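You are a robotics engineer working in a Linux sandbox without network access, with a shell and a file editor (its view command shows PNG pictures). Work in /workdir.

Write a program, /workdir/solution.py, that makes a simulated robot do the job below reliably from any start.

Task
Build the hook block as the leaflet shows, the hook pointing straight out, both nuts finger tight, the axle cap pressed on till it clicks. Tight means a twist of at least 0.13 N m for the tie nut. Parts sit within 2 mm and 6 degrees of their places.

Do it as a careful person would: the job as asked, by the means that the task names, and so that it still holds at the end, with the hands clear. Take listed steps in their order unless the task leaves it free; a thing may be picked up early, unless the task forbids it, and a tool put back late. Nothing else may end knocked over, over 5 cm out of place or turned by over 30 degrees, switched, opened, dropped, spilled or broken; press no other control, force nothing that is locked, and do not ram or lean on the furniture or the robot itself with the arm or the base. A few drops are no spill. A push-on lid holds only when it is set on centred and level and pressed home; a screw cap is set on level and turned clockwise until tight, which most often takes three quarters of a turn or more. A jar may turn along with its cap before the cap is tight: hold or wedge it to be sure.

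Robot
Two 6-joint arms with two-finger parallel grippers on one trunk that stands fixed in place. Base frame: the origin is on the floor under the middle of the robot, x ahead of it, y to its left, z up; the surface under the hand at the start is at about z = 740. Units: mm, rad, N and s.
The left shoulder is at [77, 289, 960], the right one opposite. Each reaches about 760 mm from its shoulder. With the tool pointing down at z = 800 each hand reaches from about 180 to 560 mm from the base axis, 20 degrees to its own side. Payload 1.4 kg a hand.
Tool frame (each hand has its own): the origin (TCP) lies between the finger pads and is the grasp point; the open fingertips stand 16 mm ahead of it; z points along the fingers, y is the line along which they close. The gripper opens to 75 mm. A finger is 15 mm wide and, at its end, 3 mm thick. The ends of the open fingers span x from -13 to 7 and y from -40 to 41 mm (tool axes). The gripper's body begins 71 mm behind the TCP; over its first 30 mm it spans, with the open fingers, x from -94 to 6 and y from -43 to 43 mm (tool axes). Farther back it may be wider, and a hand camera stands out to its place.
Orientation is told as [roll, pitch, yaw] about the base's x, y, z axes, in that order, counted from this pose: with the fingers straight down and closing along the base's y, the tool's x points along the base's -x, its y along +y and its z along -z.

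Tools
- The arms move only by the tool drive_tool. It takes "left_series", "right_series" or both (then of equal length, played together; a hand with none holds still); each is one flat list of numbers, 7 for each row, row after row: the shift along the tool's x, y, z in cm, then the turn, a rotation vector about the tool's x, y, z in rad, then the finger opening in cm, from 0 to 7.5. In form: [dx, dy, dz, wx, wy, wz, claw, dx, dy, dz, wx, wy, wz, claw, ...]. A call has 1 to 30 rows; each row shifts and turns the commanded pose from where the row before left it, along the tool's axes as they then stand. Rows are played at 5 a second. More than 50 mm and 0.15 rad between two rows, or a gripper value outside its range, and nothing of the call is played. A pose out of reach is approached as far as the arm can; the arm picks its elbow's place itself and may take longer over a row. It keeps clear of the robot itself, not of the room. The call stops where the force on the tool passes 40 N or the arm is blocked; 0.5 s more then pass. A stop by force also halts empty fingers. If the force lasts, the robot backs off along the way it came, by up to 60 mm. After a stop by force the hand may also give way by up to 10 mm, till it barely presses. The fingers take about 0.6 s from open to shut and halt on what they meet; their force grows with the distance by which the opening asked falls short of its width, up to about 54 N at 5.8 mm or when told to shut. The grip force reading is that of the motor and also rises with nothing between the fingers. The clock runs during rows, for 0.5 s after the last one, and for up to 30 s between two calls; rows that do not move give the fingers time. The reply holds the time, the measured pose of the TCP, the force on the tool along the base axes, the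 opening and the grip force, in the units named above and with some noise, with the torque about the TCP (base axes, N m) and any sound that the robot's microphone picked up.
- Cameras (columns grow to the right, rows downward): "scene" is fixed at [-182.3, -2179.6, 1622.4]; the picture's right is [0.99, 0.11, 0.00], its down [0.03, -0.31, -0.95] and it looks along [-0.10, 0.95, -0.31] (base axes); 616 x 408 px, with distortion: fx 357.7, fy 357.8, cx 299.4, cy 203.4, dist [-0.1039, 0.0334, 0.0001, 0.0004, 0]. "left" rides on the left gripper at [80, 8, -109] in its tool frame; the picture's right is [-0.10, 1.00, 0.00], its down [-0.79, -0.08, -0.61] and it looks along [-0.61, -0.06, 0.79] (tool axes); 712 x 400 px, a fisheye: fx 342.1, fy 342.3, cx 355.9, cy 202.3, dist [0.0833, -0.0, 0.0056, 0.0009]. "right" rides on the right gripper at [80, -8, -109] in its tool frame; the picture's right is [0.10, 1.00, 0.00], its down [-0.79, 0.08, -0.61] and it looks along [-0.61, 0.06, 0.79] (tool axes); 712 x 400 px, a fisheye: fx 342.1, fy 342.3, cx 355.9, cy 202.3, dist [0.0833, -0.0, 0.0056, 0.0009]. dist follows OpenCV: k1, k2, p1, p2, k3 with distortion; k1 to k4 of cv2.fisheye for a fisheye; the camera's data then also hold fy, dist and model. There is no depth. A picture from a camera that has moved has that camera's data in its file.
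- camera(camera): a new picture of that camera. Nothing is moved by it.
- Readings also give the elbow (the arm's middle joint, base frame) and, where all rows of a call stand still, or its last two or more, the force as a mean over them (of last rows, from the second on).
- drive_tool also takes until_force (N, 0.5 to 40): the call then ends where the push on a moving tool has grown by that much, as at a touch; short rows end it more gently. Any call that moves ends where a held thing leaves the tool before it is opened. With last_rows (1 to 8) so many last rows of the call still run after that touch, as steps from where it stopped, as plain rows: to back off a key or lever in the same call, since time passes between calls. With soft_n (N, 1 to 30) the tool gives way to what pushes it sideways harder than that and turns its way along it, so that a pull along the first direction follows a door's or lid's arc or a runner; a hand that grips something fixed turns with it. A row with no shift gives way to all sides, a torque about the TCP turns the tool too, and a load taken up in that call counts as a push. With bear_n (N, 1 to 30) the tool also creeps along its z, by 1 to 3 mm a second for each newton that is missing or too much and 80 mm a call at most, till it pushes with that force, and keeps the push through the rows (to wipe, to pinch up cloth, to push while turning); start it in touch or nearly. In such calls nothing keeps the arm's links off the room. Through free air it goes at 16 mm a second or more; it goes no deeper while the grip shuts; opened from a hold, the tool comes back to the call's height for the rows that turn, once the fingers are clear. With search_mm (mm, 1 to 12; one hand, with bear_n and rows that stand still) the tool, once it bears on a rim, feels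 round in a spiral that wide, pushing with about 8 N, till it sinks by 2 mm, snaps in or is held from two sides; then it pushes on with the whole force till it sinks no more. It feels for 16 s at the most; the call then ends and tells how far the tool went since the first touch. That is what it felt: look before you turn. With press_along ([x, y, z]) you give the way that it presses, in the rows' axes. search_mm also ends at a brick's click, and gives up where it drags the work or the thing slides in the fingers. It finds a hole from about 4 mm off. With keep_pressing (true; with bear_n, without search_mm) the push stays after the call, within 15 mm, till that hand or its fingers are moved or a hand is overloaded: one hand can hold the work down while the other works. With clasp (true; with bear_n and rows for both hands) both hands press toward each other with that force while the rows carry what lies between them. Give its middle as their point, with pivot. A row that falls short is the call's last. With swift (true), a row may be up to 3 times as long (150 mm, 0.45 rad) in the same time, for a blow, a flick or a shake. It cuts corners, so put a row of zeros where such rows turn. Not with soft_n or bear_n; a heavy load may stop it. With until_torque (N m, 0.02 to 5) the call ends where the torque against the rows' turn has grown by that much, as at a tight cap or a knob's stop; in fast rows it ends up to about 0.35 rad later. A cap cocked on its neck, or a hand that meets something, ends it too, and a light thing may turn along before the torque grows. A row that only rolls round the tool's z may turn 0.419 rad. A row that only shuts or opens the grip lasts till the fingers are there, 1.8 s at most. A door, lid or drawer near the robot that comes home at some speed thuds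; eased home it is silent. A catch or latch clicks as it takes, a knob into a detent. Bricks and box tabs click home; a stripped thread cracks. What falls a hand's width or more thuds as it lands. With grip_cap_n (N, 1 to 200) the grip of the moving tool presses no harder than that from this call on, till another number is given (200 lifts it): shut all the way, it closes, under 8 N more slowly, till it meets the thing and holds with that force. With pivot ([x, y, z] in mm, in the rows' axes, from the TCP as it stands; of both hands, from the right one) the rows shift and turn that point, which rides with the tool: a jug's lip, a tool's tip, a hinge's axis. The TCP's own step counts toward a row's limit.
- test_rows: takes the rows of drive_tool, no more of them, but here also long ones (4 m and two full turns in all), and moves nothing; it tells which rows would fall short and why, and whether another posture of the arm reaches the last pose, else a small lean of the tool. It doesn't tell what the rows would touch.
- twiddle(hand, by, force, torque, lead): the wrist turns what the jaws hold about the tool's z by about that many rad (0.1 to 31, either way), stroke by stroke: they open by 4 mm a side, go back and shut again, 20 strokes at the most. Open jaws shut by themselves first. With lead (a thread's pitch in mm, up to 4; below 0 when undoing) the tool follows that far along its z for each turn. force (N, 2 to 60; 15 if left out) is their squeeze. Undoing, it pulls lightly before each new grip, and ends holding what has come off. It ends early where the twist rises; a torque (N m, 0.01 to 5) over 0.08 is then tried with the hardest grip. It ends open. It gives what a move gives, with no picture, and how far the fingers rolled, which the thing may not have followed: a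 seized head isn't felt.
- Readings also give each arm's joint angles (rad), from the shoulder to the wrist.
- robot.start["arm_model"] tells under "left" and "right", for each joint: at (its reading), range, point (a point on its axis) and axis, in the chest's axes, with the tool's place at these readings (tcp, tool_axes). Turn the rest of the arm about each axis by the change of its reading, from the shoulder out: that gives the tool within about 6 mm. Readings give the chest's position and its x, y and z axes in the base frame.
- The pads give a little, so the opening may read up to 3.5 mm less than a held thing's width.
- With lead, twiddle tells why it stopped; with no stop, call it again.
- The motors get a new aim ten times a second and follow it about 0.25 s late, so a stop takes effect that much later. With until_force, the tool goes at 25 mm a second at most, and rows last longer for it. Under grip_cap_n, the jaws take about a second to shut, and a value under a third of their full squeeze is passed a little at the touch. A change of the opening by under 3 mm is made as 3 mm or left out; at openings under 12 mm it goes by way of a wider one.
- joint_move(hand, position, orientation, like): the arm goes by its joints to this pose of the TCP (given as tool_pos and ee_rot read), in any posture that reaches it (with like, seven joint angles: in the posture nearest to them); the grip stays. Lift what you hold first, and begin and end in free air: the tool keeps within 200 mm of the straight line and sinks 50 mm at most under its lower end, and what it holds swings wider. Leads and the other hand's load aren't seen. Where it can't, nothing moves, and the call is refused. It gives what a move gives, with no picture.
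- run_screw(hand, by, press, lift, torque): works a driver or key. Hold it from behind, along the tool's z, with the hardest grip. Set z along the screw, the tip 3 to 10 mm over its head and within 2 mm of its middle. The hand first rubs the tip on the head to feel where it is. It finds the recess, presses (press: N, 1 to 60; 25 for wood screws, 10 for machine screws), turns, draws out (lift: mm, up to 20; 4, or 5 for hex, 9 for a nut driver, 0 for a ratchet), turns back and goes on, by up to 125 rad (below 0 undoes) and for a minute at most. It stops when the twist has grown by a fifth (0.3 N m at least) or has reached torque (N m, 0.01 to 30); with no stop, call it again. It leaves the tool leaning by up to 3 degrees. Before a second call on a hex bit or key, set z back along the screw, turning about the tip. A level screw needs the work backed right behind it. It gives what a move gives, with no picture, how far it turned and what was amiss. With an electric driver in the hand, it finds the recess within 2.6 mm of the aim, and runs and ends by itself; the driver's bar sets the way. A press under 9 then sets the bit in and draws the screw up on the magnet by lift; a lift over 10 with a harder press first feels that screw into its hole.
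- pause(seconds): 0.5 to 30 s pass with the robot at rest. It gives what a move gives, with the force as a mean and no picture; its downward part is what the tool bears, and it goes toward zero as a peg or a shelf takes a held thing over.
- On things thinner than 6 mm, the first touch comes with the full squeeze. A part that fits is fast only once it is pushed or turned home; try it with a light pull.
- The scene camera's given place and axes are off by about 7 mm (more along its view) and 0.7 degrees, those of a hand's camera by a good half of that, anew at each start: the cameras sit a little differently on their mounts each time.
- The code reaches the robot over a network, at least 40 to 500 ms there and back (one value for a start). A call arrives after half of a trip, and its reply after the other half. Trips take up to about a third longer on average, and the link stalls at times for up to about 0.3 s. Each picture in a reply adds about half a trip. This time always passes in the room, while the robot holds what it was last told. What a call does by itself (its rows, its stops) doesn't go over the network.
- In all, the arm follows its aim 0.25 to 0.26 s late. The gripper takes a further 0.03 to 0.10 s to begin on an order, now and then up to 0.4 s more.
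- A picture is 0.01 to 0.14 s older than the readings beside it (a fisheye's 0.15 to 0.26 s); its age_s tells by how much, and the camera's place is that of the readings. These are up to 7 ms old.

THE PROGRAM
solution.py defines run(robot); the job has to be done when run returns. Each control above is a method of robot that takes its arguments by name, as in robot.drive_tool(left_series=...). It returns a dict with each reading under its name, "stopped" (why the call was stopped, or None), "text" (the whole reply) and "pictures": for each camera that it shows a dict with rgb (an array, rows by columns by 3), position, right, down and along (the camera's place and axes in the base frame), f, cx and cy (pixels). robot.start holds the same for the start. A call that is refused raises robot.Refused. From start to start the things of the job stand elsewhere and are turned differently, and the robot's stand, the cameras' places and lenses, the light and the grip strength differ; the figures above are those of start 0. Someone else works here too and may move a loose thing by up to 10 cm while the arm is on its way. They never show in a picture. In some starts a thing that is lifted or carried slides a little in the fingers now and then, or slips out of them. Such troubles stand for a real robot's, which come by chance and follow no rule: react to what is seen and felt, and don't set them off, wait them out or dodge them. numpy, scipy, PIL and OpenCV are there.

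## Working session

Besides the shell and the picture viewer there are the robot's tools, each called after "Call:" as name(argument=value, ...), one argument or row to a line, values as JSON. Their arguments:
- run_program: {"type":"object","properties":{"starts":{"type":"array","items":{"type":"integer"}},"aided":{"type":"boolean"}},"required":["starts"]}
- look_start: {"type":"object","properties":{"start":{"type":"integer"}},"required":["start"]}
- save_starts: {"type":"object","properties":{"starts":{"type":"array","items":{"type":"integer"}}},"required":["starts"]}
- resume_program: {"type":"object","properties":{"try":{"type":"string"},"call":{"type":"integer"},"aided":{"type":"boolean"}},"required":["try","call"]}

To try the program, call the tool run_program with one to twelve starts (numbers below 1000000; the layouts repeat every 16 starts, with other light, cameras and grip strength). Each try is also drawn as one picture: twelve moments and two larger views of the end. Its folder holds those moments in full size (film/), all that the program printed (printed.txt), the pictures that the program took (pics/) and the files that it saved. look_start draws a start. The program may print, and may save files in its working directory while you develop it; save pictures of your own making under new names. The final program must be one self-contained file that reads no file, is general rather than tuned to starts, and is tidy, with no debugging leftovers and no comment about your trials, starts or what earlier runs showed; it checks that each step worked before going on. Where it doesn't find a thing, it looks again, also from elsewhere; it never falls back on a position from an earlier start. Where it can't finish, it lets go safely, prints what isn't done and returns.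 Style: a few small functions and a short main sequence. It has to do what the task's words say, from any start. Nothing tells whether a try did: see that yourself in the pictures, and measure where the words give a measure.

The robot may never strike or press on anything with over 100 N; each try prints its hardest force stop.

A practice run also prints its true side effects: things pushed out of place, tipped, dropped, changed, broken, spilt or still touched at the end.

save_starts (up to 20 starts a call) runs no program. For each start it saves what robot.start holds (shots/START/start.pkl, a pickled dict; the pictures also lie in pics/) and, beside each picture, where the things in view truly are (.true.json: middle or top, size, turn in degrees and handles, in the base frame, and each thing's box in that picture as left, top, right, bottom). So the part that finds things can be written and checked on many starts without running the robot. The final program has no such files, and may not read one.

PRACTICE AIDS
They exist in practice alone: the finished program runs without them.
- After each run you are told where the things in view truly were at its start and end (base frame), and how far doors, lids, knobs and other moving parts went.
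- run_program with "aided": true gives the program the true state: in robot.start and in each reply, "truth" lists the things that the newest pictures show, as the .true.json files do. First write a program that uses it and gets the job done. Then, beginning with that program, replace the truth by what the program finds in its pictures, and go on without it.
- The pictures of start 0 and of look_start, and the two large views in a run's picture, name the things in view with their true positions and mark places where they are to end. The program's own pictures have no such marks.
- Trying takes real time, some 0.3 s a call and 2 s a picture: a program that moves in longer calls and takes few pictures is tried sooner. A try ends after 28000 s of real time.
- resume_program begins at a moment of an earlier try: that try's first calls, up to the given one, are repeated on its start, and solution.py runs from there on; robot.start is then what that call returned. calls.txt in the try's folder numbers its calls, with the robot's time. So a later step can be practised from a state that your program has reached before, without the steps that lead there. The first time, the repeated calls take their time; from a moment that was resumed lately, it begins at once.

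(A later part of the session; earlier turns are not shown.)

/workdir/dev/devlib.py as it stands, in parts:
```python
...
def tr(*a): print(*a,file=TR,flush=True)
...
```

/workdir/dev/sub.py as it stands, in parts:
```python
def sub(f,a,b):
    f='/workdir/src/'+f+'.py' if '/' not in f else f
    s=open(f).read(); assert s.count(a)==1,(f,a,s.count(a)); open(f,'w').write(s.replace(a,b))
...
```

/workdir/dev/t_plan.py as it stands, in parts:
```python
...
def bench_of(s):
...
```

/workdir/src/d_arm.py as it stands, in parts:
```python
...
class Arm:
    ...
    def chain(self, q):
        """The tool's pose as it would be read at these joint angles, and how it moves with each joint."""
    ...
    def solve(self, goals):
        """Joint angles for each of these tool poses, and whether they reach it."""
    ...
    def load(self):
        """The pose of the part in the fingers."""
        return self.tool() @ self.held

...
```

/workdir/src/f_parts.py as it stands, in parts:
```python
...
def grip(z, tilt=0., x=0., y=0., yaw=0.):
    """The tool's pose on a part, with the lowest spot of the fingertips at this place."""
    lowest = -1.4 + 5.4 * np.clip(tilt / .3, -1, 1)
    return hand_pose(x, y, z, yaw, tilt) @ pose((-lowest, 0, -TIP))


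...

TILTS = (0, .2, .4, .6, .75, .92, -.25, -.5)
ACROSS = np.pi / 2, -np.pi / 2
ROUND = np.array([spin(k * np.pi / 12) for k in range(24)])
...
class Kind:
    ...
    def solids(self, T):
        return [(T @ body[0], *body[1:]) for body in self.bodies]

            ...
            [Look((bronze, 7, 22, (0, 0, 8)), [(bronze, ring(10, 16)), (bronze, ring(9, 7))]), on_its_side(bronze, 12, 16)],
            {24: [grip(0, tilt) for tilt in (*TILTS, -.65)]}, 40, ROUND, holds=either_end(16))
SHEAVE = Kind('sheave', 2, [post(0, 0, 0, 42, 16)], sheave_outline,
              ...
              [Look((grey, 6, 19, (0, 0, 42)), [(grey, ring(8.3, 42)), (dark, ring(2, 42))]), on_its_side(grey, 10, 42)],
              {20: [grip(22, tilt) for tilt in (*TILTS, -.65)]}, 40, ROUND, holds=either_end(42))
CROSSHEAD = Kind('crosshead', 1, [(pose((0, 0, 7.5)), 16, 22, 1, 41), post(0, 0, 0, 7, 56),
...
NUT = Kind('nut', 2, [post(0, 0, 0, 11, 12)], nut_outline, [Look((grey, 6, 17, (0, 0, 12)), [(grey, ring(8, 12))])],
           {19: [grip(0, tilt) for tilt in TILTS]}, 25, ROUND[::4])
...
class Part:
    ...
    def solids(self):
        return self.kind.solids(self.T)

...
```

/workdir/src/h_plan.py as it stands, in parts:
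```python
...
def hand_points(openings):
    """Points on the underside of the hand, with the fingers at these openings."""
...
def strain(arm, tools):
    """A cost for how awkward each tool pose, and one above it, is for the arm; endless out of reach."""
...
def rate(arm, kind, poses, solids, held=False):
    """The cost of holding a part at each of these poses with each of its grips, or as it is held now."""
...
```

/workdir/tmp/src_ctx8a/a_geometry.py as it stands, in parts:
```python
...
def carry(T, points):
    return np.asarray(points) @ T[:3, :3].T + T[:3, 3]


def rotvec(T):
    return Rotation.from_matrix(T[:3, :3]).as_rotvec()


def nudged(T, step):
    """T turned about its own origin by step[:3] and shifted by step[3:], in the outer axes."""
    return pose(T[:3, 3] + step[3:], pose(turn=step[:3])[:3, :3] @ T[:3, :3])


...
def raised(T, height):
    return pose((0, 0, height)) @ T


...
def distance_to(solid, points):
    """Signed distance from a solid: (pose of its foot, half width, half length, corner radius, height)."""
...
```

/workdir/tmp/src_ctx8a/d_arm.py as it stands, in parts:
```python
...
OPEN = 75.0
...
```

```bash
cd /workdir; cat dev/x7.py dev/devlib.py dev/notight.py dev/mk.sh dev/summ.sh dev/step.sh dev/t_plan.py dev/sub.py
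```

```text
def run(robot):
    robot=Spy(robot)
    try:
        if RESUME: b=load_bench(robot,*RESUME); robot.n=int(open(f'/workdir/runs/{RESUME[0]}/trace.txt').read().split(f'CHECKPOINT {RESUME[1]} call ')[1].split()[0])
        else: b=Bench(robot); b.survey(); tr('LOOSE',[(p.kind.name,*p.T[:3,3].round().tolist(),round(float(p.score),2)) for p in b.loose])
        save(b,len(b.built))
        for k,seat in list(enumerate(SEATS))[len(b.built):]:
            STEP[0]=seat.kind.name; tr('STEP',k,seat.kind.name,rss())
            build(b,seat); save(b,k+1)
        STEP[0]='crosshead'; tr('STEP 14 hook'); straighten(b,SEATS[9]); print('DONE')
    except Exception as e: print('FAILED',repr(e)); tr(traceback.format_exc()[-600:])
    try: withdraw(b)
    except Exception: traceback.print_exc()
    tr('cpu',time.process_time(),rss()); dump()
# ---- dev only
import sys, pickle, os, time, traceback, base64
np.set_printoptions(linewidth=200,suppress=True,precision=2)
DEG=np.array([57.3,57.3,57.3,1,1,1])
LOG=[]
class Spy:
    def __init__(s,robot): s.r=robot; s.start=robot.start; s.Refused=robot.Refused; s.n=0; s.truth=robot.start.get('truth'); s.npic=0
    def __getattr__(s,name):
        f=getattr(s.r,name)
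        def call(**kw):
            rep=f(**kw); s.n+=1
            if 'truth' in rep: s.truth=rep['truth']
            if name=='camera': s.npic+=1
            if any('leant' in k for k in rep): tr('EVENT #%d'%s.n,[k for k in rep if 'leant' in k])
            if rep.get('heard') or 'left the tool' in str(rep.get('stopped')): tr('EVENT #%d'%s.n,rep.get('heard'),str(rep.get('stopped'))[:70])
            LOG.append(('call',s.n,name,kw,{k:v for k,v in rep.items() if k!='pictures'}))
            return rep
        return call
_view=Arm.view
class Rec: pass
def _v(self,picture,tool,width):
    v=_view(self,picture,tool,width); r=v.rec=Rec(); r.picture=dict(picture,rgb=cv2.imencode('.png',picture['rgb'])[1])
    r.side=self.side; r.tool=tool; r.width=width; r.n=self.robot.n; r.truth=self.robot.truth; r.mount=self.mount; r.T0=v.T0=v.T.copy(); r.T=v.T; r.item=None; r.tag=sys._getframe(2).f_code.co_name+' '+STEP[0]
    VIEWS.append(r); return v
VIEWS=[]; Arm.view=_v
def dump(): pickle.dump((LOG,[r.__dict__ for r in VIEWS]),open('log.pkl','wb'))
def arm_state(a): return {k:v for k,v in a.__dict__.items() if k not in('robot','reply','kind')}
def true_of(robot,name,J):
    return [np.array(t['centre'])-J for t in robot.truth if t['name']==name]
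def st(a,tag):
    r=a.reply; h=a.side
    print(tag,'tip',carry(a.tool(),(0,0,16)),'F',r[h+'_ft_force'],'M',r[h+'_wrist_torque'],'w',a.width,'g',r[h+'_finger_force'],(r['stopped'] or '')[28:90],r['time'],'#',a.robot.n)
def restore(robot,fn):
    arms=[]
    for s in pickle.load(open(fn,'rb')):
        a=Arm.__new__(Arm); a.__dict__.update(s); a.robot=robot; a.reply=robot.start
        if a.side+'_tool_pos' in robot.start: a.take(robot.start)
        arms.append(a)
    return arms

STEP=['']; TR=open('trace.txt','w')
def tr(*a): print(*a,file=TR,flush=True)
def st(a,tag):
    r=a.reply; h=a.side
    tr(' ',tag,'#%d'%a.robot.n,'tip',carry(a.tool(),(0,0,16)).round(1),'load',a.load()[:3,3].round(1),'F',r[h+'_ft_force'],'w',a.width,(r['stopped'] or '')[28:90],r.get('heard',''))
def save(b,k):
    P=lambda L:[(KINDS.index(p.kind),p.T,p.score) for p in L]
    pickle.dump(([arm_state(a) for a in b.arms],b.arms.index(b.busy),b.fixtures,P(b.built),P(b.loose)),open(f'bench_{k}.pkl','wb')); tr('CHECKPOINT',k,'call',b.busy.robot.n)
def load_bench(robot,run,k):
    A,busy,F,B,L=pickle.load(open(f'/workdir/runs/{run}/bench_{k}.pkl','rb')); b=Bench.__new__(Bench); b.arms=[]
    for s in A:
        a=Arm.__new__(Arm); a.failed=[]; a.clicked=False; a.kind=None; a.hue=np.array([180.,150,113]); a.__dict__.update(s); a.robot=robot; a.reply=robot.start; b.arms.append(a)
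        if a.side+'_tool_pos' in robot.start: a.take(robot.start)
    P=lambda L:[Part(KINDS[k],T,s) for k,T,s in L]
    b.inland=np.float32(GROUND[...,0]+210); b.busy=b.arms[busy]; b.fixtures=F; b.built=P(B); b.loose=P(L); return b
def wrap(owner,name,after):
    f=owner[name] if isinstance(owner,dict) else getattr(owner,name)
    def g(*a,**k):
        r=f(*a,**k); after(r,*a,**k); return r
    if isinstance(owner,dict): owner[name]=g
    else: setattr(owner,name,g)
G=globals(); JIG=[None]
def truths(robot,kind):
    for t in robot.truth or []:
        if t['name']=='studded cheek': JIG[0]=np.array([*t['centre'][:2],740.])
    if JIG[0] is None or not robot.truth: return []
    key=kind.name.split()[-1]
    return [(np.array(t['centre'])-JIG[0],t['tilt'],t['yaw']) for t in robot.truth if (t['name'].split()[-1]==key or t['name'].split()[0]==key in('crosshead','spacer')) and t['name']!='studded cheek']
def nearest_truth(robot,kind,T):
    c=carry(T,(-1.8,-40,28) if kind is CROSSHEAD else (0,0,kind.bodies[0][4]/2)); L=truths(robot,kind)
    if not L: return ''
    p,tilt,yaw=min(L,key=lambda t:norm(t[0]-c)); return 'true-est %s tilt %d/%.0f'%((p-c).round(1),tilt,np.degrees(np.arccos(T[2,2].clip(-1,1))))
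for name in('shift','press','jaws','stir'): wrap(Arm,name,lambda r,a,*x,name=name,**k:st(a,name+str(np.round(x[0],1))))
wrap(Arm,'learn',lambda r,a,v,*x:setattr(v.rec,'T',v.T) or STEP[0] and setattr(a,'last','jig %.2f %s'%(r,gap(v.T0,v.T)[3:].round(1))))
wrap(G,'plan',lambda m,b,s:tr(' plan',m.arm.side,'%.1f'%m.cost,'at',m.part.T[:3,3].round(),'tilts %.2f %.2f'%(np.arccos(-(m.part.T@m.reach)[2,2].clip(-1,1)),np.arccos(-(m.goal@m.part.kind.grips[m.grip])[2,2].clip(-1,1))),'goal',m.goal[:3,3].round(),'seats' if m.seats else 'RELAY'))
wrap(G,'locate',lambda r,b,a,p,s:(setattr(VIEWS[-1],'item',(KINDS.index(p.kind),p.T)),tr('  locate #%d'%a.robot.n,p.T[:3,3].round(1),nearest_truth(a.robot,p.kind,p.T))))
def _watched(ok,b,a):
    T=a.load(); VIEWS[-1].item=(KINDS.index(a.kind),T); VIEWS[-1].tag=sys._getframe(2).f_code.co_name+' '+STEP[0]; slid=a.taken is not a.__dict__.get('was'); a.was=a.taken
    tr('  watch #%d'%a.robot.n,a.__dict__.pop('last',''),'at',T[:3,3].round(1),'lean',(T[:2,2]*57.3).round(1),'moved',(gap(a.first,a.held)*DEG).round().astype(int),'SLID' if slid else '','' if ok else 'UNSEEN',nearest_truth(a.robot,a.kind,T))
wrap(G,'watch',_watched)
def _took(r,b,m):
    a=m.arm; a.was=a.first=a.taken; v=VIEWS[-1]; T=v.tool@a.held; v.item=(KINDS.index(a.kind),T); v.grip=a.grip; v.held=a.held
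    tr('  took #%d %.2f'%(v.n,a.match),'off',(gap(inv(a.grip),a.held)*DEG).round(1),'w',a.width,nearest_truth(a.robot,a.kind,T))
wrap(G,'take',_took)
wrap(G,'inspect',lambda p,b,s:(setattr(VIEWS[-1],'item',(KINDS.index(p.kind),p.T)),tr('  inspect #%d %.2f'%(b.busy.robot.n,p.score),(p.T[:3,3]-s.pose()[:3,3]).round(1),'lean',(p.T[:2,2]*57.3).round(1),'yaw %.1f'%(rotvec(p.T)[2]*57.3),nearest_truth(b.busy.robot,p.kind,s.pose()))) if p else tr('  inspect NONE'))
wrap(G,'straddle',lambda r,b,a,n,reach,lead:tr('  straddle #%d'%a.robot.n,'short',(r*DEG).round(1),'miss',(gap(a.tool(),n.T@reach)*DEG).round(1),a.__dict__.pop('last',''),a.reply['time']))
wrap(G,'twist',lambda r,a,n,ang,pace:(setattr(VIEWS[-1],'item',(6,n.T@spin(r))),tr('  twist #%d %.2f/%.2f z %.1f'%(a.robot.n,r,ang,n.T[2,3]),a.side,'tilt %.2f'%np.arccos(-a.tool()[2,2].clip(-1,1)),'q6 %.2f'%a.q[5],a.reply[a.side+'_ft_force'],a.width,'STOP' if a.reply['stopped'] else '',nearest_truth(a.robot,NUT,n.T))))
wrap(Bench,'notice',lambda r,b,V,kinds=KINDS:STEP[0] and tr('  notice',len(V),[(p.kind.name,*p.T[:3,3].round().tolist(),round(float(p.score),2)) for p in b.loose if p.kind.name==STEP[0]]))
def _ti(self,*a): Exception.__init__(self,*a); tr('TROUBLE',*a)
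Trouble.__init__=_ti
def tighten(bench,nut): pass
#!/bin/sh
# mk.sh "dev/xN.py more.py" [run step]
cd /workdir; cat src/[a-y]_*.py dev/devlib.py $1 > solution.py
if [ -n "$2" ]; then echo "RESUME=('$2',$3)" >> solution.py; grep "CHECKPOINT $3 " runs/$2/trace.txt; else echo "RESUME=None" >> solution.py; fi
python3 -m py_compile solution.py
#!/bin/sh
# summ.sh NNN : one compact line per step
cd /workdir; for r in runs/$1_start*; do echo "== $r"; python3 - $r <<'P'
import sys,re
out=''
for l in open(sys.argv[1]+'/trace.txt'):
    w=l.split()
    if not w: continue
    if w[0]=='STEP': out+=' | %s%s:'%(w[1],(w[2] if w[2]not in('drilled','axle') else w[3])[:3])
    elif w[0]=='plan': out+=' '+w[1][0].upper()+str(round(float(w[2])))+('' if w[-1]=='seats' else '-relay')
    elif w[0]=='inspect': out+=' i'+('NONE' if w[1]=='NONE' else w[2][1:]+'(%.0f)'%float(re.search(r'\[(.*?)\]',l)[1].split()[2]))
    elif w[0]=='TROUBLE': out+=' !!'+' '.join(w[1:])+'!!'
    elif w[0]=='EVENT': out+=' <'+' '.join(w[1:])[:60]+'>'
    elif w[0]=='twist': out+='*' if 'STOP' in l else '.'
    elif w[0]=='notice': out+=' n'+w[1]
    elif w[0]=='cpu': out+=' '+l.strip()
    elif 'Error' in l: out+=' '+l.strip()
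    elif w[0]=='watch': out+='s'*('SLID' in l)+'u'*('UNSEEN' in l)
    elif w[0].startswith('stir'): out+='@'
print(out)
P
done
#!/bin/sh
# step.sh RUN STEP [pattern]
awk -v k=$2 '/^STEP/{on=($2==k)} on' /workdir/runs/$1/trace.txt | grep -E "${3:-.}" | sed -E 's/ +/ /g; s/\[ /[/g; s/ \]/]/g' | cut -c1-${4:-170}
exec(open('/workdir/dev/hdr.py').read()); exec(open('dev/data.py').read())
import os
NAME={k:k.name.split()[-1] for k in KINDS}
from multiprocessing import Pool
def bench_of(s):
    b=Bench.__new__(Bench); b.arms=[]
    for st in pickle.load(open(f'/workdir/runs/{rundir(s)}/arms.pkl','rb')):
        a=Arm.__new__(Arm); a.__dict__.update(st); a.range=a.range+(.1,-.1); a.failed=[]; a.kind=None; b.arms.append(a)
    b.busy=b.arms[1]; b.built=[]; b.loose=[]; fn=f'tmp/bench{s}.pkl'
    if not os.path.exists(fn):
        V,T,J=dataset(s); b.fixtures=find_leaflet(V); b.notice(V); b.fixtures+=find_rests(V,b.solids())
        pickle.dump((b.fixtures,[(KINDS.index(p.kind),p.T,p.score) for p in b.loose]),open(fn,'wb'))
    b.fixtures,L=pickle.load(open(fn,'rb')); b.loose=[Part(KINDS[k],T,sc) for k,T,sc in L]
    b.inland=np.float32(GROUND[...,0]+210); b.fixtures += [(raised(part.T, -part.T[2, 3]), 16, 75, 2, 13) for part in b.loose if part.kind is CHEEK]
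    return b
def one(s):
    b=bench_of(s); out='%d J%s '%(s,inv(b.arms[0].base)[:2,3].round()); t0=time.process_time()
    tl=lambda T:np.arccos(-T[2,2])
    for seat in SEATS:
        out+=NAME[seat.kind][:2]+':'
        if not any(p.kind is seat.kind for p in b.loose): out+='NONE '; continue
        for i in range(4):
            try: m=plan(b,seat)
            except Trouble:
                p=[p for p in b.loose if p.kind is seat.kind]; out+='INF%s'%[carry(inv(b.arms[0].base),q.T[:3,3]).round().astype(int).tolist() for q in p]; b.loose.remove(p[0]); break
            b.busy=m.arm
            out+='%s%.0f'%(m.arm.side[0].upper(),m.cost)+('(%.0f,%.0f)'%(10*tl(m.part.T@m.reach),10*tl(m.goal@m.part.kind.grips[m.grip])) if m.cost>10 else '')
            b.loose.remove(m.part)
            if m.seats: break
            b.loose.append(Part(m.part.kind,m.goal,1)); out+='>'
        b.built.append(Part(seat.kind,seat.pose())); out+=' '
        if seat.kind is NUT:
            try: a,r,ang=plan_stroke(b,b.built[-1]); out+='[%s%.0f,%.0f]'%(a.side[0].upper(),ang*57.3,10*tl(r))
            except Trouble: out+='[INF]'
    return out+'cpu %.0f'%(time.process_time()-t0)
cv2.setNumThreads(1)
if __name__=='__main__':
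    for o in Pool(2).imap(one,eval(sys.argv[1])): print(o,flush=True)
def sub(f,a,b):
    f='/workdir/src/'+f+'.py' if '/' not in f else f
    s=open(f).read(); assert s.count(a)==1,(f,a,s.count(a)); open(f,'w').write(s.replace(a,b))
def between(f,a,z,b):
    f='/workdir/src/'+f+'.py' if '/' not in f else f
    s=open(f).read(); i=s.index(a); j=s.index(z,i) if z else len(s); open(f,'w').write(s[:i]+b+s[j:])
```

```bash
cd /workdir; cp -r src tmp/src_ctx9a; time python3 dev/t_plan.py "range(1,17)"; df -h . | tail -1; du -sh runs; cat dev/hdr.py
```

```text
1 J[381. -44.] wa:L8 bu:L6 sh:L6 wa:L5 bu:R8 sh:L6 wa:L5 sp:L4 sp:R5 cr:R5 ch:R4 nu:L6 [R180,0]nu:INF[[211, -418, 740]] [L180,2]ca:R5 cpu 31
2 J[ 407. -124.] wa:L6 bu:R6 sh:R6 wa:R7 bu:R6 sh:L7 wa:L7 sp:R5 sp:R5 cr:R2 ch:R13(4,4)>R4 nu:R5 [R180,0]nu:R6 [R180,2]ca:R5 cpu 34
3 J[519. -72.] wa:L6 bu:R7 sh:R7 wa:L7 bu:R7 sh:L7 wa:L7 sp:R6 sp:R9 cr:R4 ch:R17(3,0)>R6 nu:R6 [R180,2]nu:R7 [R60,6]ca:R7 cpu 27
4 J[465. -58.] wa:R6 bu:R5 sh:L7 wa:L6 bu:L7 sh:L7 wa:L7 sp:R5 sp:NONE cr:R24(1,1)>R14(8,8)>R4 ch:R5 nu:R5 [R180,2]nu:R6 [R120,4]ca:R8 cpu 42
5 J[416. -47.] wa:R5 bu:R6 sh:L6 wa:R4 bu:NONE sh:L5 wa:L6 sp:R6 sp:L6 cr:R12(3,2)>R3 ch:R4 nu:R5 [R180,2]nu:R7 [L180,2]ca:R6 cpu 34
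6 J[364. -72.] wa:L4 bu:L5 sh:L6 wa:L5 bu:L7 sh:L6 wa:L5 sp:R5 sp:L5 cr:R4 ch:R4 nu:R5 [R180,0]nu:R6 [R180,2]ca:R7 cpu 29
7 J[415. -51.] wa:L5 bu:L6 sh:L6 wa:L5 bu:L6 sh:L5 wa:L6 sp:R6 sp:R6 cr:R4 ch:R4 nu:R5 [R180,2]nu:R5 [L180,2]ca:R6 cpu 27
8 J[459. -70.] wa:L6 bu:R7 sh:L7 wa:L6 bu:L12(9,9) sh:L6 wa:L7 sp:R6 sp:L8 cr:R5 ch:R6 nu:R5 [R180,2]nu:R6 [R60,4]ca:R6 cpu 25
9 J[ 414. -147.] wa:R5 bu:R4 sh:R7 wa:L6 bu:R6 sh:L7 wa:L6 sp:R5 sp:R5 cr:R4 ch:R4 nu:R5 [R180,0]nu:R5 [R180,2]ca:R5 cpu 27
10 J[357. -88.] wa:L5 bu:L5 sh:L6 wa:L5 bu:L6 sh:L5 wa:R7 sp:L5 sp:L6 cr:R4 ch:R4 nu:R5 [R180,0]nu:R9 [R180,2]ca:R6 cpu 29
11 J[ 427. -119.] wa:R6 bu:R5 sh:R6 wa:R5 bu:L7 sh:L6 wa:R5 sp:R5 sp:L8 cr:R4 ch:R5 nu:R5 [R180,0]nu:R5 [R180,2]ca:R5 cpu 27
12 J[389. -79.] wa:R3 bu:R6 sh:R6 wa:R5 bu:L8 sh:L5 wa:L6 sp:R4 sp:R6 cr:R3 ch:R5 nu:R5 [R180,2]nu:R5 [R180,2]ca:R7 cpu 27
13 J[450. -58.] wa:L6 bu:L6 sh:L6 wa:L5 bu:L6 sh:L5 wa:R7 sp:L6 sp:L5 cr:R4 ch:R16(2,0)>R6 nu:R6 [R60,4]nu:L6 [L180,2]ca:L7 cpu 28
14 J[463. -81.] wa:L7 bu:R6 sh:R6 wa:L6 bu:L8 sh:L6 wa:R8 sp:R5 sp:R6 cr:R4 ch:R14(1,0)>R5 nu:R5 [R180,2]nu:R6 [R60,4]ca:R6 cpu 28
15 J[ 379. -180.] wa:L6 bu:R5 sh:R6 wa:R3 bu:R7 sh:L7 wa:L6 sp:R5 sp:R6 cr:R4 ch:R4 nu:R5 [R180,0]nu:R7 [R180,0]ca:R7 cpu 26
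16 J[ 415. -119.] wa:L5 bu:R6 sh:R6 wa:L7 bu:L7 sh:L6 wa:L6 sp:R5 sp:R6 cr:R4 ch:R7 nu:R5 [R180,0]nu:R5 [R180,2]ca:R5 cpu 26
/dev/vda        252G  7.1G   75G   9% /
5.0G	runs
import sys,pickle,glob,time; sys.path.insert(0,'/workdir/dev')
for f in sorted(glob.glob('/workdir/src/[a-y]_*.py')): exec(compile(open(f).read(),f,'exec'))
from util import load,pics,sheet,camR
from base import ori
np.set_printoptions(linewidth=200,suppress=True,precision=2)
DEG=np.array([57.3,57.3,57.3,1,1,1])
def draw(view,items,crop=None,k=3,gamma=.8):
    """items: list of (T,outline or shape,colour)"""
    im=(255*(view.rgb.clip(0,255)/255)**gamma).astype('u1'); pts=[]
    for T,o,col in items:
        if callable(o): o=o(carry(inv(T),view.T[:3,3]))
        pts.append((view.project(carry(T,o[:,:3])),col))
    if crop is None: x0,y0,x1,y1=0,0,712,400
    elif np.isscalar(crop):
        m=(pts[0][0].min(0)+pts[0][0].max(0))/2; x0=int(np.clip(m[0]-crop,0,712-2*crop));y0=int(np.clip(m[1]-crop,0,400-2*crop));x1=x0+2*crop;y1=y0+2*crop
    else: x0,y0,x1,y1=crop
    im=cv2.resize(im[y0:y1,x0:x1],None,fx=k,fy=k,interpolation=cv2.INTER_CUBIC)
    for uv,col in pts:
        for u,v in uv:
            if abs(u)<2000 and abs(v)<2000: cv2.circle(im,(int(((u-x0+.5)*k-.5)*16),int(((v-y0+.5)*k-.5)*16)),14,col,-1,cv2.LINE_AA,4)
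    return im
def getlog(run):
    LOG,VS=pickle.load(open(f'/workdir/runs/{run}/log.pkl','rb')); out=[]
    hue_of={s:np.median([wood_colour(dict(rgb=cv2.imdecode(d['picture']['rgb'],1))) for d in [d for d in VS if d['side']==s][:9]] or [np.ones(3)],axis=0) for s in('left','right')}
    for d in VS:
        p=dict(d['picture']); p['rgb']=cv2.imdecode(p['rgb'],1)
        class A: mount=d['mount']; hue=hue_of[d['side']]
        v=Arm.view(A,p,d['T']@inv(d['mount']),d['width']); v.__dict__.update({k:d[k] for k in d if k not in('picture','T')}); v.picture=p; out.append(v)
    return LOG,out
def getviews(run,filt):
    LOG,VS=pickle.load(open(f'/workdir/runs/{run}/log.pkl','rb'))
    hue_of={s:np.median([wood_colour(dict(rgb=cv2.imdecode(d['picture']['rgb'],1))) for d in [d for d in VS if d['side']==s][:9]] or [np.ones(3)],axis=0) for s in('left','right')}
    for d in VS:
        if not filt(d): continue
        p=dict(d['picture']); p['rgb']=cv2.imdecode(p['rgb'],1)
        class A: mount=d['mount']; hue=hue_of[d['side']]
        v=Arm.view(A,p,d['T']@inv(d['mount']),d['width']); v.__dict__.update({k:d[k] for k in d if k not in('picture','T')}); yield v
real	4m1.370s
user	7m41.251s
sys	0m5.972s
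```

```bash
cd /workdir; cat > dev/t_p1.py <<'E'
exec(open('/workdir/dev/t_plan.py').read().split('cv2.setNum')[0])
b=bench_of(1)
B=inv(b.arms[0].base)
for p in b.loose: print(p.kind.name, carry(B,p.T[:3,3]).round(), round(p.score,2))
print([ (carry(B,f[0][:3,3]).round(),f[1:]) for f in b.fixtures])
nut=[p for p in b.loose if p.kind is NUT and carry(B,p.T[:3,3])[1]<-300][0]
a=b.arms[0]
tools=(nut.T@ROUND[:,None]@NUT.grips)
st=strain(a,tools.reshape(-1,4,4)).reshape(24,-1)
print(np.c_[[rotvec(nut.T@R)[2]*57.3 for R in ROUND],st].round(0))
print(a.solve(tools[:,0])[1])
print(rate(a,NUT,nut.T@ROUND,b.solids(nut)).round(0))
E
python3 dev/t_p1.py; python3 - <<'E'
import json
for t in json.load(open('/workdir/shots/1/pics/000_scene.true.json')) if 0 else []: print(t)
E
grep -A25 -i "start 1\b" tmp/truth_all.txt | head -30
```

```text
washer [434. 125. 752.] 0.8
washer [268. 120. 739.] 0.8
washer [526. 363. 741.] 0.79
bush [209.  33. 740.] 0.68
bush [513.  80. 740.] 0.58
sheave [328. 261. 740.] 0.68
sheave [565. 233. 740.] 0.67
spacer [ 381. -211.  740.] 0.72
spacer [487.  -1. 740.] 0.72
crosshead [ 277. -282.  748.] 0.56
drilled cheek [ 479. -304.  756.] 0.77
nut [268.  65. 740.] 0.71
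nut [ 211. -418.  740.] 0.7
axle cap [ 462. -143.  740.] 0.74
[(array([653., -77., 719.]), (60, 210, 0, 282)), (array([ 280., -284.,  740.]), (28.0235538482666, 45.18290710449219, 2, 16)), (array([438., 225., 740.]), (25.212841033935547, 96.447998046875, 2, 16)), (array([ 479., -304.,  740.]), (16, 75, 2, 13))]
[[   5.   inf   inf   inf   inf   inf   inf   inf   inf]
 [  20.   inf   inf   inf   inf   inf   inf   inf   inf]
 [  35.   inf   inf   inf   inf   inf   inf   inf   inf]
 [  50.   inf   inf   inf   inf   inf   inf   inf   inf]
 [  65.   inf   inf   inf   inf   inf   inf   inf   inf]
 [  80.   inf   inf   inf   inf   inf   inf   inf   inf]
 [  95.   inf   inf   inf   inf   inf   inf   inf   inf]
 [ 110.   inf   inf   inf   inf   inf   inf   inf   inf]
 [ 125.   inf   inf   inf   inf   inf   inf   inf   inf]
 [ 140.   inf   inf   inf   inf   inf   inf   inf   inf]
 [ 155.   inf   inf   inf   inf   inf   inf   inf   inf]
 [ 170.   inf   inf   inf   inf   inf   inf   inf   inf]
 [-175.   inf   inf   inf   inf   inf   inf   inf   inf]
 [-160.   inf   inf   inf   inf   inf   inf   inf   inf]
 [-145.   inf   inf   inf   inf   inf   inf   inf   inf]
 [-130.   inf   inf   inf   inf   inf   inf   inf   inf]
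 [-115.   inf   inf   inf   inf   inf   inf   inf   inf]
 [-100.   inf   inf   inf   inf   inf   inf   inf   inf]
 [ -85.   inf   inf   inf   inf   inf   inf   inf   inf]
 [ -70.   inf   inf   inf   inf   inf   inf   inf   inf]
 [ -55.   inf   inf   inf   inf   inf   inf   inf   inf]
 [ -40.   inf   inf   inf   inf   inf   inf   inf   inf]
 [ -25.   inf   inf   inf   inf   inf   inf   inf   inf]
 [ -10.   inf   inf   inf   inf   inf   inf   inf   inf]]
[ True  True  True  True  True  True False False False False False False False  True  True  True  True  True  True  True  True  True  True  True]
[[inf inf inf inf inf inf inf inf]
 [inf inf inf inf inf inf inf inf]
 [inf inf inf inf inf inf inf inf]
 [inf inf inf inf inf inf inf inf]
 [inf inf inf inf inf inf inf inf]
 [inf inf inf inf inf inf inf inf]
 [inf inf inf inf inf inf inf inf]
 [inf inf inf inf inf inf inf inf]
 [inf inf inf inf inf inf inf inf]
 [inf inf inf inf inf inf inf inf]
 [inf inf inf inf inf inf inf inf]
 [inf inf inf inf inf inf inf inf]
 [inf inf inf inf inf inf inf inf]
 [inf inf inf inf inf inf inf inf]
 [inf inf inf inf inf inf inf inf]
 [inf inf inf inf inf inf inf inf]
 [inf inf inf inf inf inf inf inf]
 [inf inf inf inf inf inf inf inf]
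 [inf inf inf inf inf inf inf inf]
 [inf inf inf inf inf inf inf inf]
 [inf inf inf inf inf inf inf inf]
 [inf inf inf inf inf inf inf inf]
 [inf inf inf inf inf inf inf inf]
 [inf inf inf inf inf inf inf inf]]
START 1 [334.6, 207.9, 971.2] [266.4, -62.2, 970.8] [-0.0, -0.0, 960.0] [0.004, 0.007, -0.002]
    axle cap [445.0, -129.0, 746.0] [26.0, 26.0, 13.0] -114.0 0 [740.0, 753.0]
    crosshead with hook [273.0, -302.0, 777.0] [124.0, 59.0, 56.0] -66.0 0 [748.0, 805.0]
    drilled cheek [459.0, -293.0, 760.0] [188.0, 54.0, 8.0] -109.0 0 [756.0, 764.0]
    long washer rest [428.0, 239.0, 748.0] [200.0, 50.0, 16.0] -84.0 0 [740.0, 756.0]
    rope sheave [318.0, 276.0, 748.0] [84.0, 84.0, 16.0] -62.0 0 [740.0, 756.0]
    rope sheave [553.0, 241.0, 748.0] [84.0, 84.0, 16.0] 135.0 0 [740.0, 756.0]
    sheave bush [194.0, 50.0, 748.0] [24.0, 24.0, 16.0] -8.0 0 [740.0, 756.0]
    sheave bush [499.0, 91.0, 748.0] [24.0, 24.0, 16.0] -110.0 0 [740.0, 756.0]
    sheave washer [255.0, 136.0, 741.0] [38.0, 38.0, 3.0] -10.0 0 [740.0, 743.0]
    sheave washer [420.0, 139.0, 753.0] [38.0, 38.0, 3.0] 96.0 38 [735.0, 770.0]
    sheave washer [518.0, 375.0, 741.0] [38.0, 38.0, 3.0] 115.0 0 [740.0, 743.0]
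    spacer tube [363.0, -197.0, 761.0] [20.0, 20.0, 42.0] -89.0 0 [740.0, 782.0]
    spacer tube [471.0, 13.0, 761.0] [20.0, 20.0, 42.0] 60.0 0 [740.0, 782.0]
    studded cheek [365.0, -29.0, 786.0] [188.0, 54.0, 75.0] -90.0 0 [748.0, 823.0]
    tie nut [190.0, -401.0, 746.0] [19.0, 22.0, 12.0] 155.0 0 [740.0, 752.0]
    tie nut [254.0, 82.0, 746.0] [19.0, 22.0, 12.0] 3.0 0 [740.0, 752.0]
START 2 [316.9, 107.6, 970.8] [309.3, -126.0, 971.2] [0.0, 0.1, 959.9] [0.002, -0.004, -0.001]
    axle cap [316.0, -213.0, 746.0] [26.0, 26.0, 13.0] -38.0 0 [740.0, 753.0]
    crosshead with hook [544.0, -175.0, 759.0] [124.0, 59.0, 56.0] -50.0 14 [715.0, 803.0]
    drilled cheek [546.0, -446.0, 760.0] [188.0, 54.0, 8.0] -71.0 0 [756.0, 764.0]
    long washer rest [568.0, 98.0, 748.0] [200.0, 50.0, 16.0] -88.0 0 [740.0, 756.0]
    rope sheave [294.0, 43.0, 748.0] [84.0, 84.0, 16.0] -47.0 0 [740.0, 756.0]
    rope sheave [338.0, 249.0, 748.0] [84.0, 84.0, 16.0] 159.0 0 [740.0, 756.0]
    sheave bush [247.0, 158.0, 748.0] [24.0, 24.0, 16.0] 153.0 0 [740.0, 756.0]
    sheave bush [333.0, -154.0, 748.0] [24.0, 24.0, 16.0] 177.0 0 [740.0, 756.0]
```

```bash
cd /workdir; cat > dev/t_p1.py <<'E'
exec(open('/workdir/dev/t_plan.py').read().split('cv2.setNum')[0])
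b=bench_of(1)
B=inv(b.arms[0].base)
nut=[p for p in b.loose if p.kind is NUT and carry(B,p.T[:3,3])[1]<-300][0]
a=b.arms[0]
print(carry(inv(nudged(a.base,a.state[:6])),nut.T[:3,3]), a.state)
for R in ROUND[[-4,-3,-2,-1,0,1,2,3,4,5,6]]:
    tools=nut.T@R@NUT.grips[[0,6,7]]
    poses=np.array([tools,raised(tools,35)]); q,re=a.solve(poses)
    out=[]
    for fr in *(inv(a.base)@poses),*a.chain(q)[0]:
        pts=hand_points((OPEN,))@fr[:,:3,:3].swapaxes(1,2)+fr[:,None,:3,3]+(0,0,3)
        out.append(distance_to(BEAM,pts).min(1).round())
    print(round(rotvec(nut.T@R)[2]*57.3),re.all(0),*out,a.chain(q)[0][0,0,:3,3].round())
E
python3 dev/t_p1.py; ls runs | tr '\n' ' '
```

```text
[ 159.36 -398.02  738.39] [ -0.01  -0.01   0.02  50.61 -32.01  -4.07  -0.    -0.01   0.     0.18   0.15   0.31  -0.    -0.     0.02   0.09   0.     0.02   0.    -0.01  -0.01  -0.01   0.     0.    -0.     0.     0.     0.
   0.    -0.  ]
-55 [ True  True  True] [-7.  6. 22.] [1. 6. 8.] [-15.  -7.  -5.] [-11.  -2.   5.] [ 182. -422.  754.]
-40 [ True  True  True] [-7.  6. 25.] [13. 14. 16.] [-15.  -7.  -4.] [-7.  2.  9.] [ 184. -421.  754.]
-25 [ True  True  True] [-7.  6. 27.] [24. 24. 26.] [-16.  -7.  -4.] [-1. 10. 11.] [ 185. -420.  754.]
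-10 [ True  True  True] [-7.  7. 31.] [28. 34. 34.] [-15.  -7.  -1.] [ 6. 15. 17.] [ 186. -419.  755.]
5 [ True  True  True] [-7.  8. 32.] [28. 33. 33.] [-15.  -6.   1.] [ 4. 13. 18.] [ 188. -418.  755.]
20 [ True  True  True] [-7.  6. 28.] [15. 22. 24.] [-13.  -5.  -3.] [-10.   2.   8.] [ 189. -417.  756.]
35 [ True  True  True] [-7.  6. 25.] [ 2. 12. 16.] [-12.  -4.  -2.] [-20. -12.  -1.] [ 190. -416.  757.]
50 [ True  True  True] [-9. -1. 10.] [-9. -1.  9.] [-11.  -8.  -1.] [-26. -21. -16.] [ 191. -415.  758.]
65 [ True  True  True] [-12. -10.  -4.] [-13. -10.  -4.] [-13.  -9.  -2.] [-29. -26. -27.] [ 191. -414.  759.]
80 [ True False  True] [-12. -13. -10.] [-16. -14. -13.] [-15. -12.  -3.] [-28. -29. -28.] [ 191. -415.  761.]
95 [False False False] [-12. -13. -12.] [-19. -27. -23.] [-15.  -2.  -6.] [-29. -28. -20.] [ 183. -418.  762.]
002_start0 003_start0 004_start0 005_start0 005_start13 005_start6 006_start0 007_start0 008_start0 009_start0 010_start0 011_start0 012_start1 012_start2 012_start3 012_start4 012_start5 012_start6 012_start7 012_start8 013_start10 013_start11 013_start12 013_start13 013_start14 013_start15 013_start16 013_start9 014_start12 014_start13 015_start0 015_start10 015_start12 015_start6 016_start0 017_start0 018_start0 018_start12 018_start6 019_start6 020_start6 021_start6 022_start6 023_start6 024_start6 025_start0 025_start1 025_start10 025_start13 025_start15 025_start5 025_start7 025_start9 026_start0 027_start0 028_start0 029_start0 030_start1 030_start10 030_start11 030_start13 030_start5 030_start7 031_start1 032_start2 033_start11 033_start2 033_start3 033_start4 033_start7 033_start8 034_start19 034_start20 034_start24 034_start27 035_start19 036_start32 036_start33 036_start36 036_start37 036_start38 036_start39 037_start33 038_start33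 039_start33 
```

```bash
cd /workdir; cat > tmp/ed1.py <<'E'
exec(open('/workdir/dev/sub.py').read())
sub('f_parts','TILTS = (0, .2, .4, .6, .75, .92, -.25, -.5)','TILTS = (0, .2, .4, .6, .75, .92, -.25, -.5, -.65)')
sub('f_parts','{24: [grip(0, tilt) for tilt in (*TILTS, -.65)]}','{24: [grip(0, tilt) for tilt in TILTS]}')
sub('f_parts','{20: [grip(22, tilt) for tilt in (*TILTS, -.65)]}','{20: [grip(22, tilt) for tilt in TILTS]}')
E
python3 tmp/ed1.py; sed -i 's/NUT.grips\[\[0,6,7\]\]/NUT.grips[[6,7,8]]/' dev/t_p1.py; python3 dev/t_p1.py; python3 dev/t_plan.py "[1,15]"; grep -n "_took\|'shift'" dev/devlib.py | cut -c1-120
```

```text
[ 159.36 -398.02  738.39] [ -0.01  -0.01   0.02  50.61 -32.01  -4.07  -0.    -0.01   0.     0.18   0.15   0.31  -0.    -0.     0.02   0.09   0.     0.02   0.    -0.01  -0.01  -0.01   0.     0.    -0.     0.     0.     0.
   0.    -0.  ]
-55 [ True  True  True] [ 6. 22. 28.] [ 6.  8. 10.] [-7. -5. -4.] [-2.  5.  8.] [ 180. -421.  748.]
-40 [ True  True  True] [ 6. 25. 37.] [14. 16. 17.] [-7. -4. -2.] [ 2.  9. 11.] [ 182. -419.  748.]
-25 [ True  True  True] [ 6. 27. 43.] [24. 26. 26.] [-7. -4.  3.] [10. 11. 13.] [ 184. -417.  748.]
-10 [ True  True  True] [ 7. 31. 48.] [34. 34. 35.] [-7. -1.  6.] [15. 17. 19.] [ 186. -415.  749.]
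5 [ True  True  True] [ 8. 32. 49.] [33. 33. 33.] [-6.  1.  9.] [13. 18. 21.] [ 187. -413.  750.]
20 [ True  True  True] [ 6. 28. 44.] [22. 24. 25.] [-5. -3.  4.] [ 2.  8. 12.] [ 189. -411.  751.]
35 [ True  True  True] [ 6. 25. 31.] [12. 16. 18.] [-4. -2.  4.] [-12.  -1.   1.] [ 190. -409.  752.]
50 [ True  True  True] [-1. 10. 16.] [-1.  9. 11.] [-8. -1. -2.] [-21. -16. -12.] [ 191. -407.  754.]
65 [ True  True  True] [-10.  -4.   0.] [-10.  -4.   0.] [-9. -2. -2.] [-26. -27. -27.] [ 192. -405.  756.]
80 [False  True  True] [-13. -10.  -6.] [-14. -13. -12.] [-12.  -3.  -1.] [-29. -28. -29.] [ 198. -405.  760.]
95 [False False False] [-13. -12. -18.] [-27. -23. -23.] [ -2.  -6. -21.] [-28. -20. -28.] [ 242. -415.  788.]
1 J[381. -44.] wa:L8 bu:L6 sh:L6 wa:L5 bu:R8 sh:L6 wa:L5 sp:L4 sp:R5 cr:R5 ch:R4 nu:L6 [R180,0]nu:R9 [R180,2]ca:R5 cpu 32
15 J[ 379. -180.] wa:L6 bu:R5 sh:R6 wa:R3 bu:R7 sh:L7 wa:L6 sp:R5 sp:R6 cr:R4 ch:R4 nu:R5 [R180,0]nu:R7 [R180,0]ca:R7 cpu 29
74:for name in('shift','press','jaws','stir'): wrap(Arm,name,lambda r,a,*x,name=name,**k:st(a,name+str(np.round(x[0],1))
82:def _took(r,b,m):
85:wrap(G,'take',_took)
```

```bash
cd /workdir; cat > dev/t_drops.py <<'E'
import pickle,glob,re,sys,numpy as np
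for r in sorted(glob.glob('runs/0[23]*_start*')+glob.glob('runs/0[4-9]*_start*')):
    try: T=open(r+'/trace.txt').read().split('\n')
    except: continue
    ev=[i for i,l in enumerate(T) if 'left the fingers' in l and l.startswith('TROUBLE')]
    for i in ev:
        ctx=[re.sub(r' +',' ',l)[:95] for l in T[max(0,i-3):i+1] if not l.startswith(' plan')]
        print(r[5:],'|',' || '.join(ctx[-3:]))
E
python3 dev/t_drops.py
```

```text
025_start0 |  watch #672 jig 0.60 [ 0.1 -0.5 0.1] at [ 1.7 24.1 96.7] lean [0.1 0.4] held [ 8. 0.1 15. ] [ 0 || EVENT #674 None stopped in row 4 (right hand): the held thing left the tool; the comma || TROUBLE the washer left the fingers
025_start0 |  stir3 #803 tip [12.9 26.2 76.3] load [ 5.6 26.3 73.1] F [-0.7, -1.2, 0.3] w 8.8 d): the held t ||  shift[ 0 0 -4] #804 tip [14.2 26.7 74.9] load [ 6.9 26.8 71.7] F [0.1, 0.7, 5.8] w 8.8  || TROUBLE the washer left the fingers
030_start13 | EVENT #154 None stopped in row 6 (left hand): the held thing left the tool; the comman ||  shift[ 0 0 30] #154 tip [-96.9 186.1 38.4] load [-72.4 180.8 28.3] F [0.7, 1.3, -1.4] w 0.0 :  || TROUBLE the sheave left the fingers
034_start27 |  shift[ 0 0 30] #285 tip [ 102. -124.7 49.3] load [ 101.4 -122. 29. ] F [3.8, 1.2, -0.6] w 0.0  ||  took #284 0.64 off [ 0.2 0.2 0. -1.4 -0.1 -1.8] w 0.0 true-est [-0.3 -0.6 0.3] tilt 0/1 || TROUBLE the spacer left the fingers
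036_start33 |  shift[ 0 0 30] #504 tip [ 0.3 -167.8 51. ] load [ -2. -167.4 29.7] F [-1.3, -0.6, 0.1] w 0.0 ) ||  took #503 0.57 off [ 0.4 0.1 -0.1 -0.1 -0.3 -1.2] w 0.0 true-est [-0.3 0.2 0.6] tilt 0/0 || TROUBLE the spacer left the fingers
036_start37 |  shift[ 0 0 30] #121 tip [-57.4 380.5 37.2] load [-79.4 394.8 27.6] F [0.1, -0.1, -1.7] w 0.0 : ||  took #120 0.72 off [-0. 0.3 0. -0. 1.3 0.5] w 0.0 true-est [ 7.2 -1.1 0. ] tilt 0/0 || TROUBLE the sheave left the fingers
036_start37 |  shift[ 0 0 30] #455 tip [ 104.6 -304.9 45.6] load [ 104.1 -307.1 44.1] F [1.9, 0.8, 0.0] w 0.0 ||  took #454 0.75 off [ 0.1 -0.2 0.1 0.3 0. 1. ] w 0.0 true-est [-2.4 0.3 0. ] tilt 0/0 || TROUBLE the drilled cheek left the fingers
```

```bash
cd /workdir; grep -H "left the tool" runs/0[23]*/trace.txt | grep EVENT | cut -c1-140; echo; grep -H "EVENT" runs/03*/trace.txt | grep -v "left the tool" | grep -v snap | cut -c1-140 | head -30; python3 - <<'E'
import pickle
for r,ns in (('036_start32',None),('036_start33',None),('036_start37',None),('036_start38',None),('034_start27',None),('036_start36',None),('036_start39',None)):
    LOG,_=pickle.load(open(f'/workdir/runs/{r}/log.pkl','rb'))
    for c in LOG:
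        if 'left the tool' in str(c[4].get('stopped')):
            h='left' if 'left_series' in c[3] else 'right'
            print(r,c[1],c[2],len(c[3][h+'_series'])//7,'rows',c[4]['stopped'][:20],c[4][h+'_tool_pos'],c[4]['time'],c[4].get('heard'))
E
```

```text
runs/025_start0/trace.txt:EVENT #674 None stopped in row 4 (right hand): the held thing left the tool; the comma
runs/025_start0/trace.txt:EVENT #803 None stopped in row 23 (right hand): the held thing left the tool; the comm
runs/030_start13/trace.txt:EVENT #154 None stopped in row 6 (left hand): the held thing left the tool; the comman
runs/033_start11/trace.txt:EVENT #361 None stopped in row 30 (right hand): the held thing left the tool; the comm
runs/033_start4/trace.txt:EVENT #105 None stopped in row 5 (left hand): the held thing left the tool; the comman
runs/034_start27/trace.txt:EVENT #285 None stopped in row 6 (right hand): the held thing left the tool; the comma
runs/034_start27/trace.txt:EVENT #454 None stopped in row 4 (right hand): the held thing left the tool; the comma
runs/036_start33/trace.txt:EVENT #504 None stopped in row 6 (right hand): the held thing left the tool; the comma
runs/036_start36/trace.txt:EVENT #420 None stopped in row 3 (right hand): the held thing left the tool; the comma
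runs/036_start37/trace.txt:EVENT #121 None stopped in row 6 (left hand): the held thing left the tool; the comman
runs/036_start37/trace.txt:EVENT #455 None stopped in row 6 (right hand): the held thing left the tool; the comma
runs/036_start38/trace.txt:EVENT #125 None stopped in row 14 (left hand): the held thing left the tool; the comma

036_start33 504 drive_tool 6 rows stopped in row 6 (ri [365.4, -184.3, 814.7] 938.2 None
036_start37 121 drive_tool 6 rows stopped in row 6 (le [362.0, 348.5, 796.2] 289.3 None
036_start37 455 drive_tool 6 rows stopped in row 6 (ri [517.0, -337.6, 801.2] 991.8 None
036_start38 125 drive_tool 30 rows stopped in row 14 (l [357.7, 164.8, 901.5] 289.1 None
034_start27 285 drive_tool 6 rows stopped in row 6 (ri [519.6, -249.0, 809.3] 563.1 None
034_start27 454 drive_tool 4 rows stopped in row 4 (ri [417.9, -126.3, 849.7] 877.9 None
036_start36 420 drive_tool 9 rows stopped in row 3 (ri [366.5, 112.6, 804.7] 860.7 None
```

```bash
cd /workdir; cat > tmp/ed2.py <<'E'
exec(open('/workdir/dev/sub.py').read())
sub('/workdir/dev/devlib.py',"tr('  locate #%d'%a.robot.n,","tr('  locate #%d'%a.robot.n,'' if r else 'UNSEEN',")
E
python3 tmp/ed2.py; sh dev/mk.sh "dev/x7.py dev/notight.py"
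```

```text
(no output)
```

Call:
run_program(
  starts=[33,47],
  aided=true,
)

```text
start 33: the program ran to its end; ended at 1228 s after 667 calls; force stops 0; side effects: none; picture: runs/040_start33/film.png
truly, at the start (base frame, mm): sheave washer middle [255.0, 136.0, 741.0], turned -10.0 degrees; sheave bush middle [194.0, 50.0, 748.0], turned -8.0 degrees; rope sheave middle [553.0, 241.0, 748.0], turned 135.0 degrees; sheave washer middle [518.0, 375.0, 741.0], turned 115.0 degrees; sheave bush middle [499.0, 91.0, 748.0], turned -110.0 degrees; rope sheave middle [318.0, 276.0, 748.0], turned -62.0 degrees; sheave washer middle [420.0, 139.0, 753.0], turned 96.0 degrees; spacer tube middle [363.0, -197.0, 761.0], turned -89.0 degrees; spacer tube middle [471.0, 13.0, 761.0], turned 60.0 degrees; crosshead with hook middle [273.0, -302.0, 777.0], turned -66.0 degrees; drilled cheek middle [459.0, -293.0, 760.0], turned -109.0 degrees; tie nut middle [190.0, -401.0, 746.0], turned 155.0 degrees; tie nut middle [254.0, 82.0, 746.0], turned 3.0 degrees; axle cap middle [445.0, -129.0, 746.0], turned -114.0 degrees; studded cheek middle [365.0, -29.0, 786.0], turned -90.0 degrees; hook rest middle [261.0, -273.0, 748.0], turned -66.0 degrees
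truly, at the end (base frame, mm): rope sheave middle [365.0, -5.0, 786.0], turned 119.0 degrees; rope sheave middle [365.0, -4.0, 767.0], turned 28.0 degrees; spacer tube middle [364.0, -59.0, 777.0], turned 14.0 degrees; crosshead with hook middle [363.0, -138.0, 777.0], turned -91.0 degrees; drilled cheek middle [365.0, -29.0, 802.0], turned -90.0 degrees; tie nut middle [365.0, 49.0, 822.0], turned 89.0 degrees; tie nut middle [365.0, -59.0, 822.0], turned 30.0 degrees; axle cap middle [365.0, -5.0, 813.0], turned -5.0 degrees; hook rest middle [261.0, -273.0, 748.0], turned -66.0 degrees; long washer rest middle [428.0, 239.0, 748.0], turned -84.0 degrees; cheek rest middle [459.0, -293.0, 748.0], turned -109.0 degrees
DONE

start 47: the program ran to its end; ended at 943 s after 484 calls; force stops 0; side effects: none; picture: runs/040_start47/film.png
truly, at the start (base frame, mm): sheave washer middle [354.0, 241.0, 741.0], turned 121.0 degrees; sheave bush middle [489.0, -262.0, 748.0], turned 100.0 degrees; rope sheave middle [302.0, 7.0, 748.0], turned -68.0 degrees; sheave washer middle [503.0, -190.0, 741.0], turned 16.0 degrees; sheave bush middle [190.0, 78.0, 748.0], turned -47.0 degrees; rope sheave middle [593.0, 112.0, 748.0], turned -158.0 degrees; sheave washer middle [409.0, 165.0, 745.0], turned 8.0 degrees; spacer tube middle [460.0, -346.0, 761.0], turned -95.0 degrees; spacer tube middle [230.0, -141.0, 761.0], turned 13.0 degrees; crosshead with hook middle [287.0, -581.0, 759.0], turned -150.0 degrees; drilled cheek middle [430.0, -519.0, 760.0], turned -89.0 degrees; tie nut middle [214.0, -227.0, 746.0], turned 64.0 degrees; tie nut middle [410.0, -388.0, 746.0], turned -162.0 degrees; axle cap middle [218.0, -354.0, 746.0],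 turned 73.0 degrees; studded cheek middle [365.0, -179.0, 786.0], turned -90.0 degrees; long washer rest middle [437.0, 54.0, 748.0], turned -95.0 degrees
truly, at the end (base frame, mm): rope sheave middle [365.0, -155.0, 767.0], turned 42.0 degrees; rope sheave middle [364.0, -156.0, 786.0], turned 150.0 degrees; sheave washer middle [365.0, -155.0, 795.0], turned -8.0 degrees; spacer tube middle [364.0, -209.0, 777.0], turned -80.0 degrees; spacer tube middle [364.0, -101.0, 777.0], turned 73.0 degrees; crosshead with hook middle [363.0, -288.0, 777.0], turned -90.0 degrees; drilled cheek middle [364.0, -179.0, 802.0], turned -90.0 degrees; tie nut middle [365.0, -101.0, 822.0], turned -31.0 degrees; tie nut middle [365.0, -209.0, 822.0], turned 90.0 degrees; axle cap middle [365.0, -155.0, 813.0], turned -30.0 degrees; hook rest middle [350.0, -440.0, 748.0], turned -90.0 degrees; cheek rest middle [430.0, -519.0, 748.0], turned -89.0 degrees; studded cheek middle [365.0, -179.0, 786.0], turned -90.0 degrees
DONE
```

```bash
cd /workdir; sh dev/summ.sh 040
```

```text
== runs/040_start33
 | 0was: L9@ i.78(-1) | 1bus: L6@ i.51(-1) | 2she: L6@ i.49(1) | 3was: L5@ i.74(-0) | 4bus: R8 !!the bush is no longer in its place!! n6 L9s@ i.41(-1) | 5she: L5@ i.55(-0) | 6was: L5@ i.78(-1) | 7spa: L4@@s@ i.51(-0) | 8spa: R5s@ i.48(-2) | 9cro: R4 !!the crosshead lies badly in the fingers!! R6s@ i.66(1) | 10che: R4 <#474 None stopped in row 17 (right hand): the held thing lef> !!the arm was stopped on its way!! iNONE n6 L4@@s@ i.46(-1) | 11nut: L6@ i.57(-1) | 12nut: R9@ i.53(-1) | 13cap: R5@ i.68(-1) <#661 snap None> | 14hoo: i.66(-0) cpu 100.17657441 ['390156', '332064']
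== runs/040_start47
 | 0was: R4@ i.76(-1) | 1bus: R5@ i.57(-1) | 2she: R6@ i.50(-0) | 3was: L6@ i.79(-1) | 4bus: R9@@ i.53(-2) | 5she: L7@ i.53(11) i.52(-0) | 6was: L7@ i.76(-1) | 7spa: R5@ i.44(-0) | 8spa: R7@ i.56(-1) | 9cro: R4s@ i.70(0) | 10che: R4@ i.41(-1) | 11nut: R5@ i.55(-0) | 12nut: R14@ i.52(-1) | 13cap: R9@ i.73(-1) <#478 snap None> | 14hoo: i.67(-0) cpu 73.511434372 ['334080', '334080']
```

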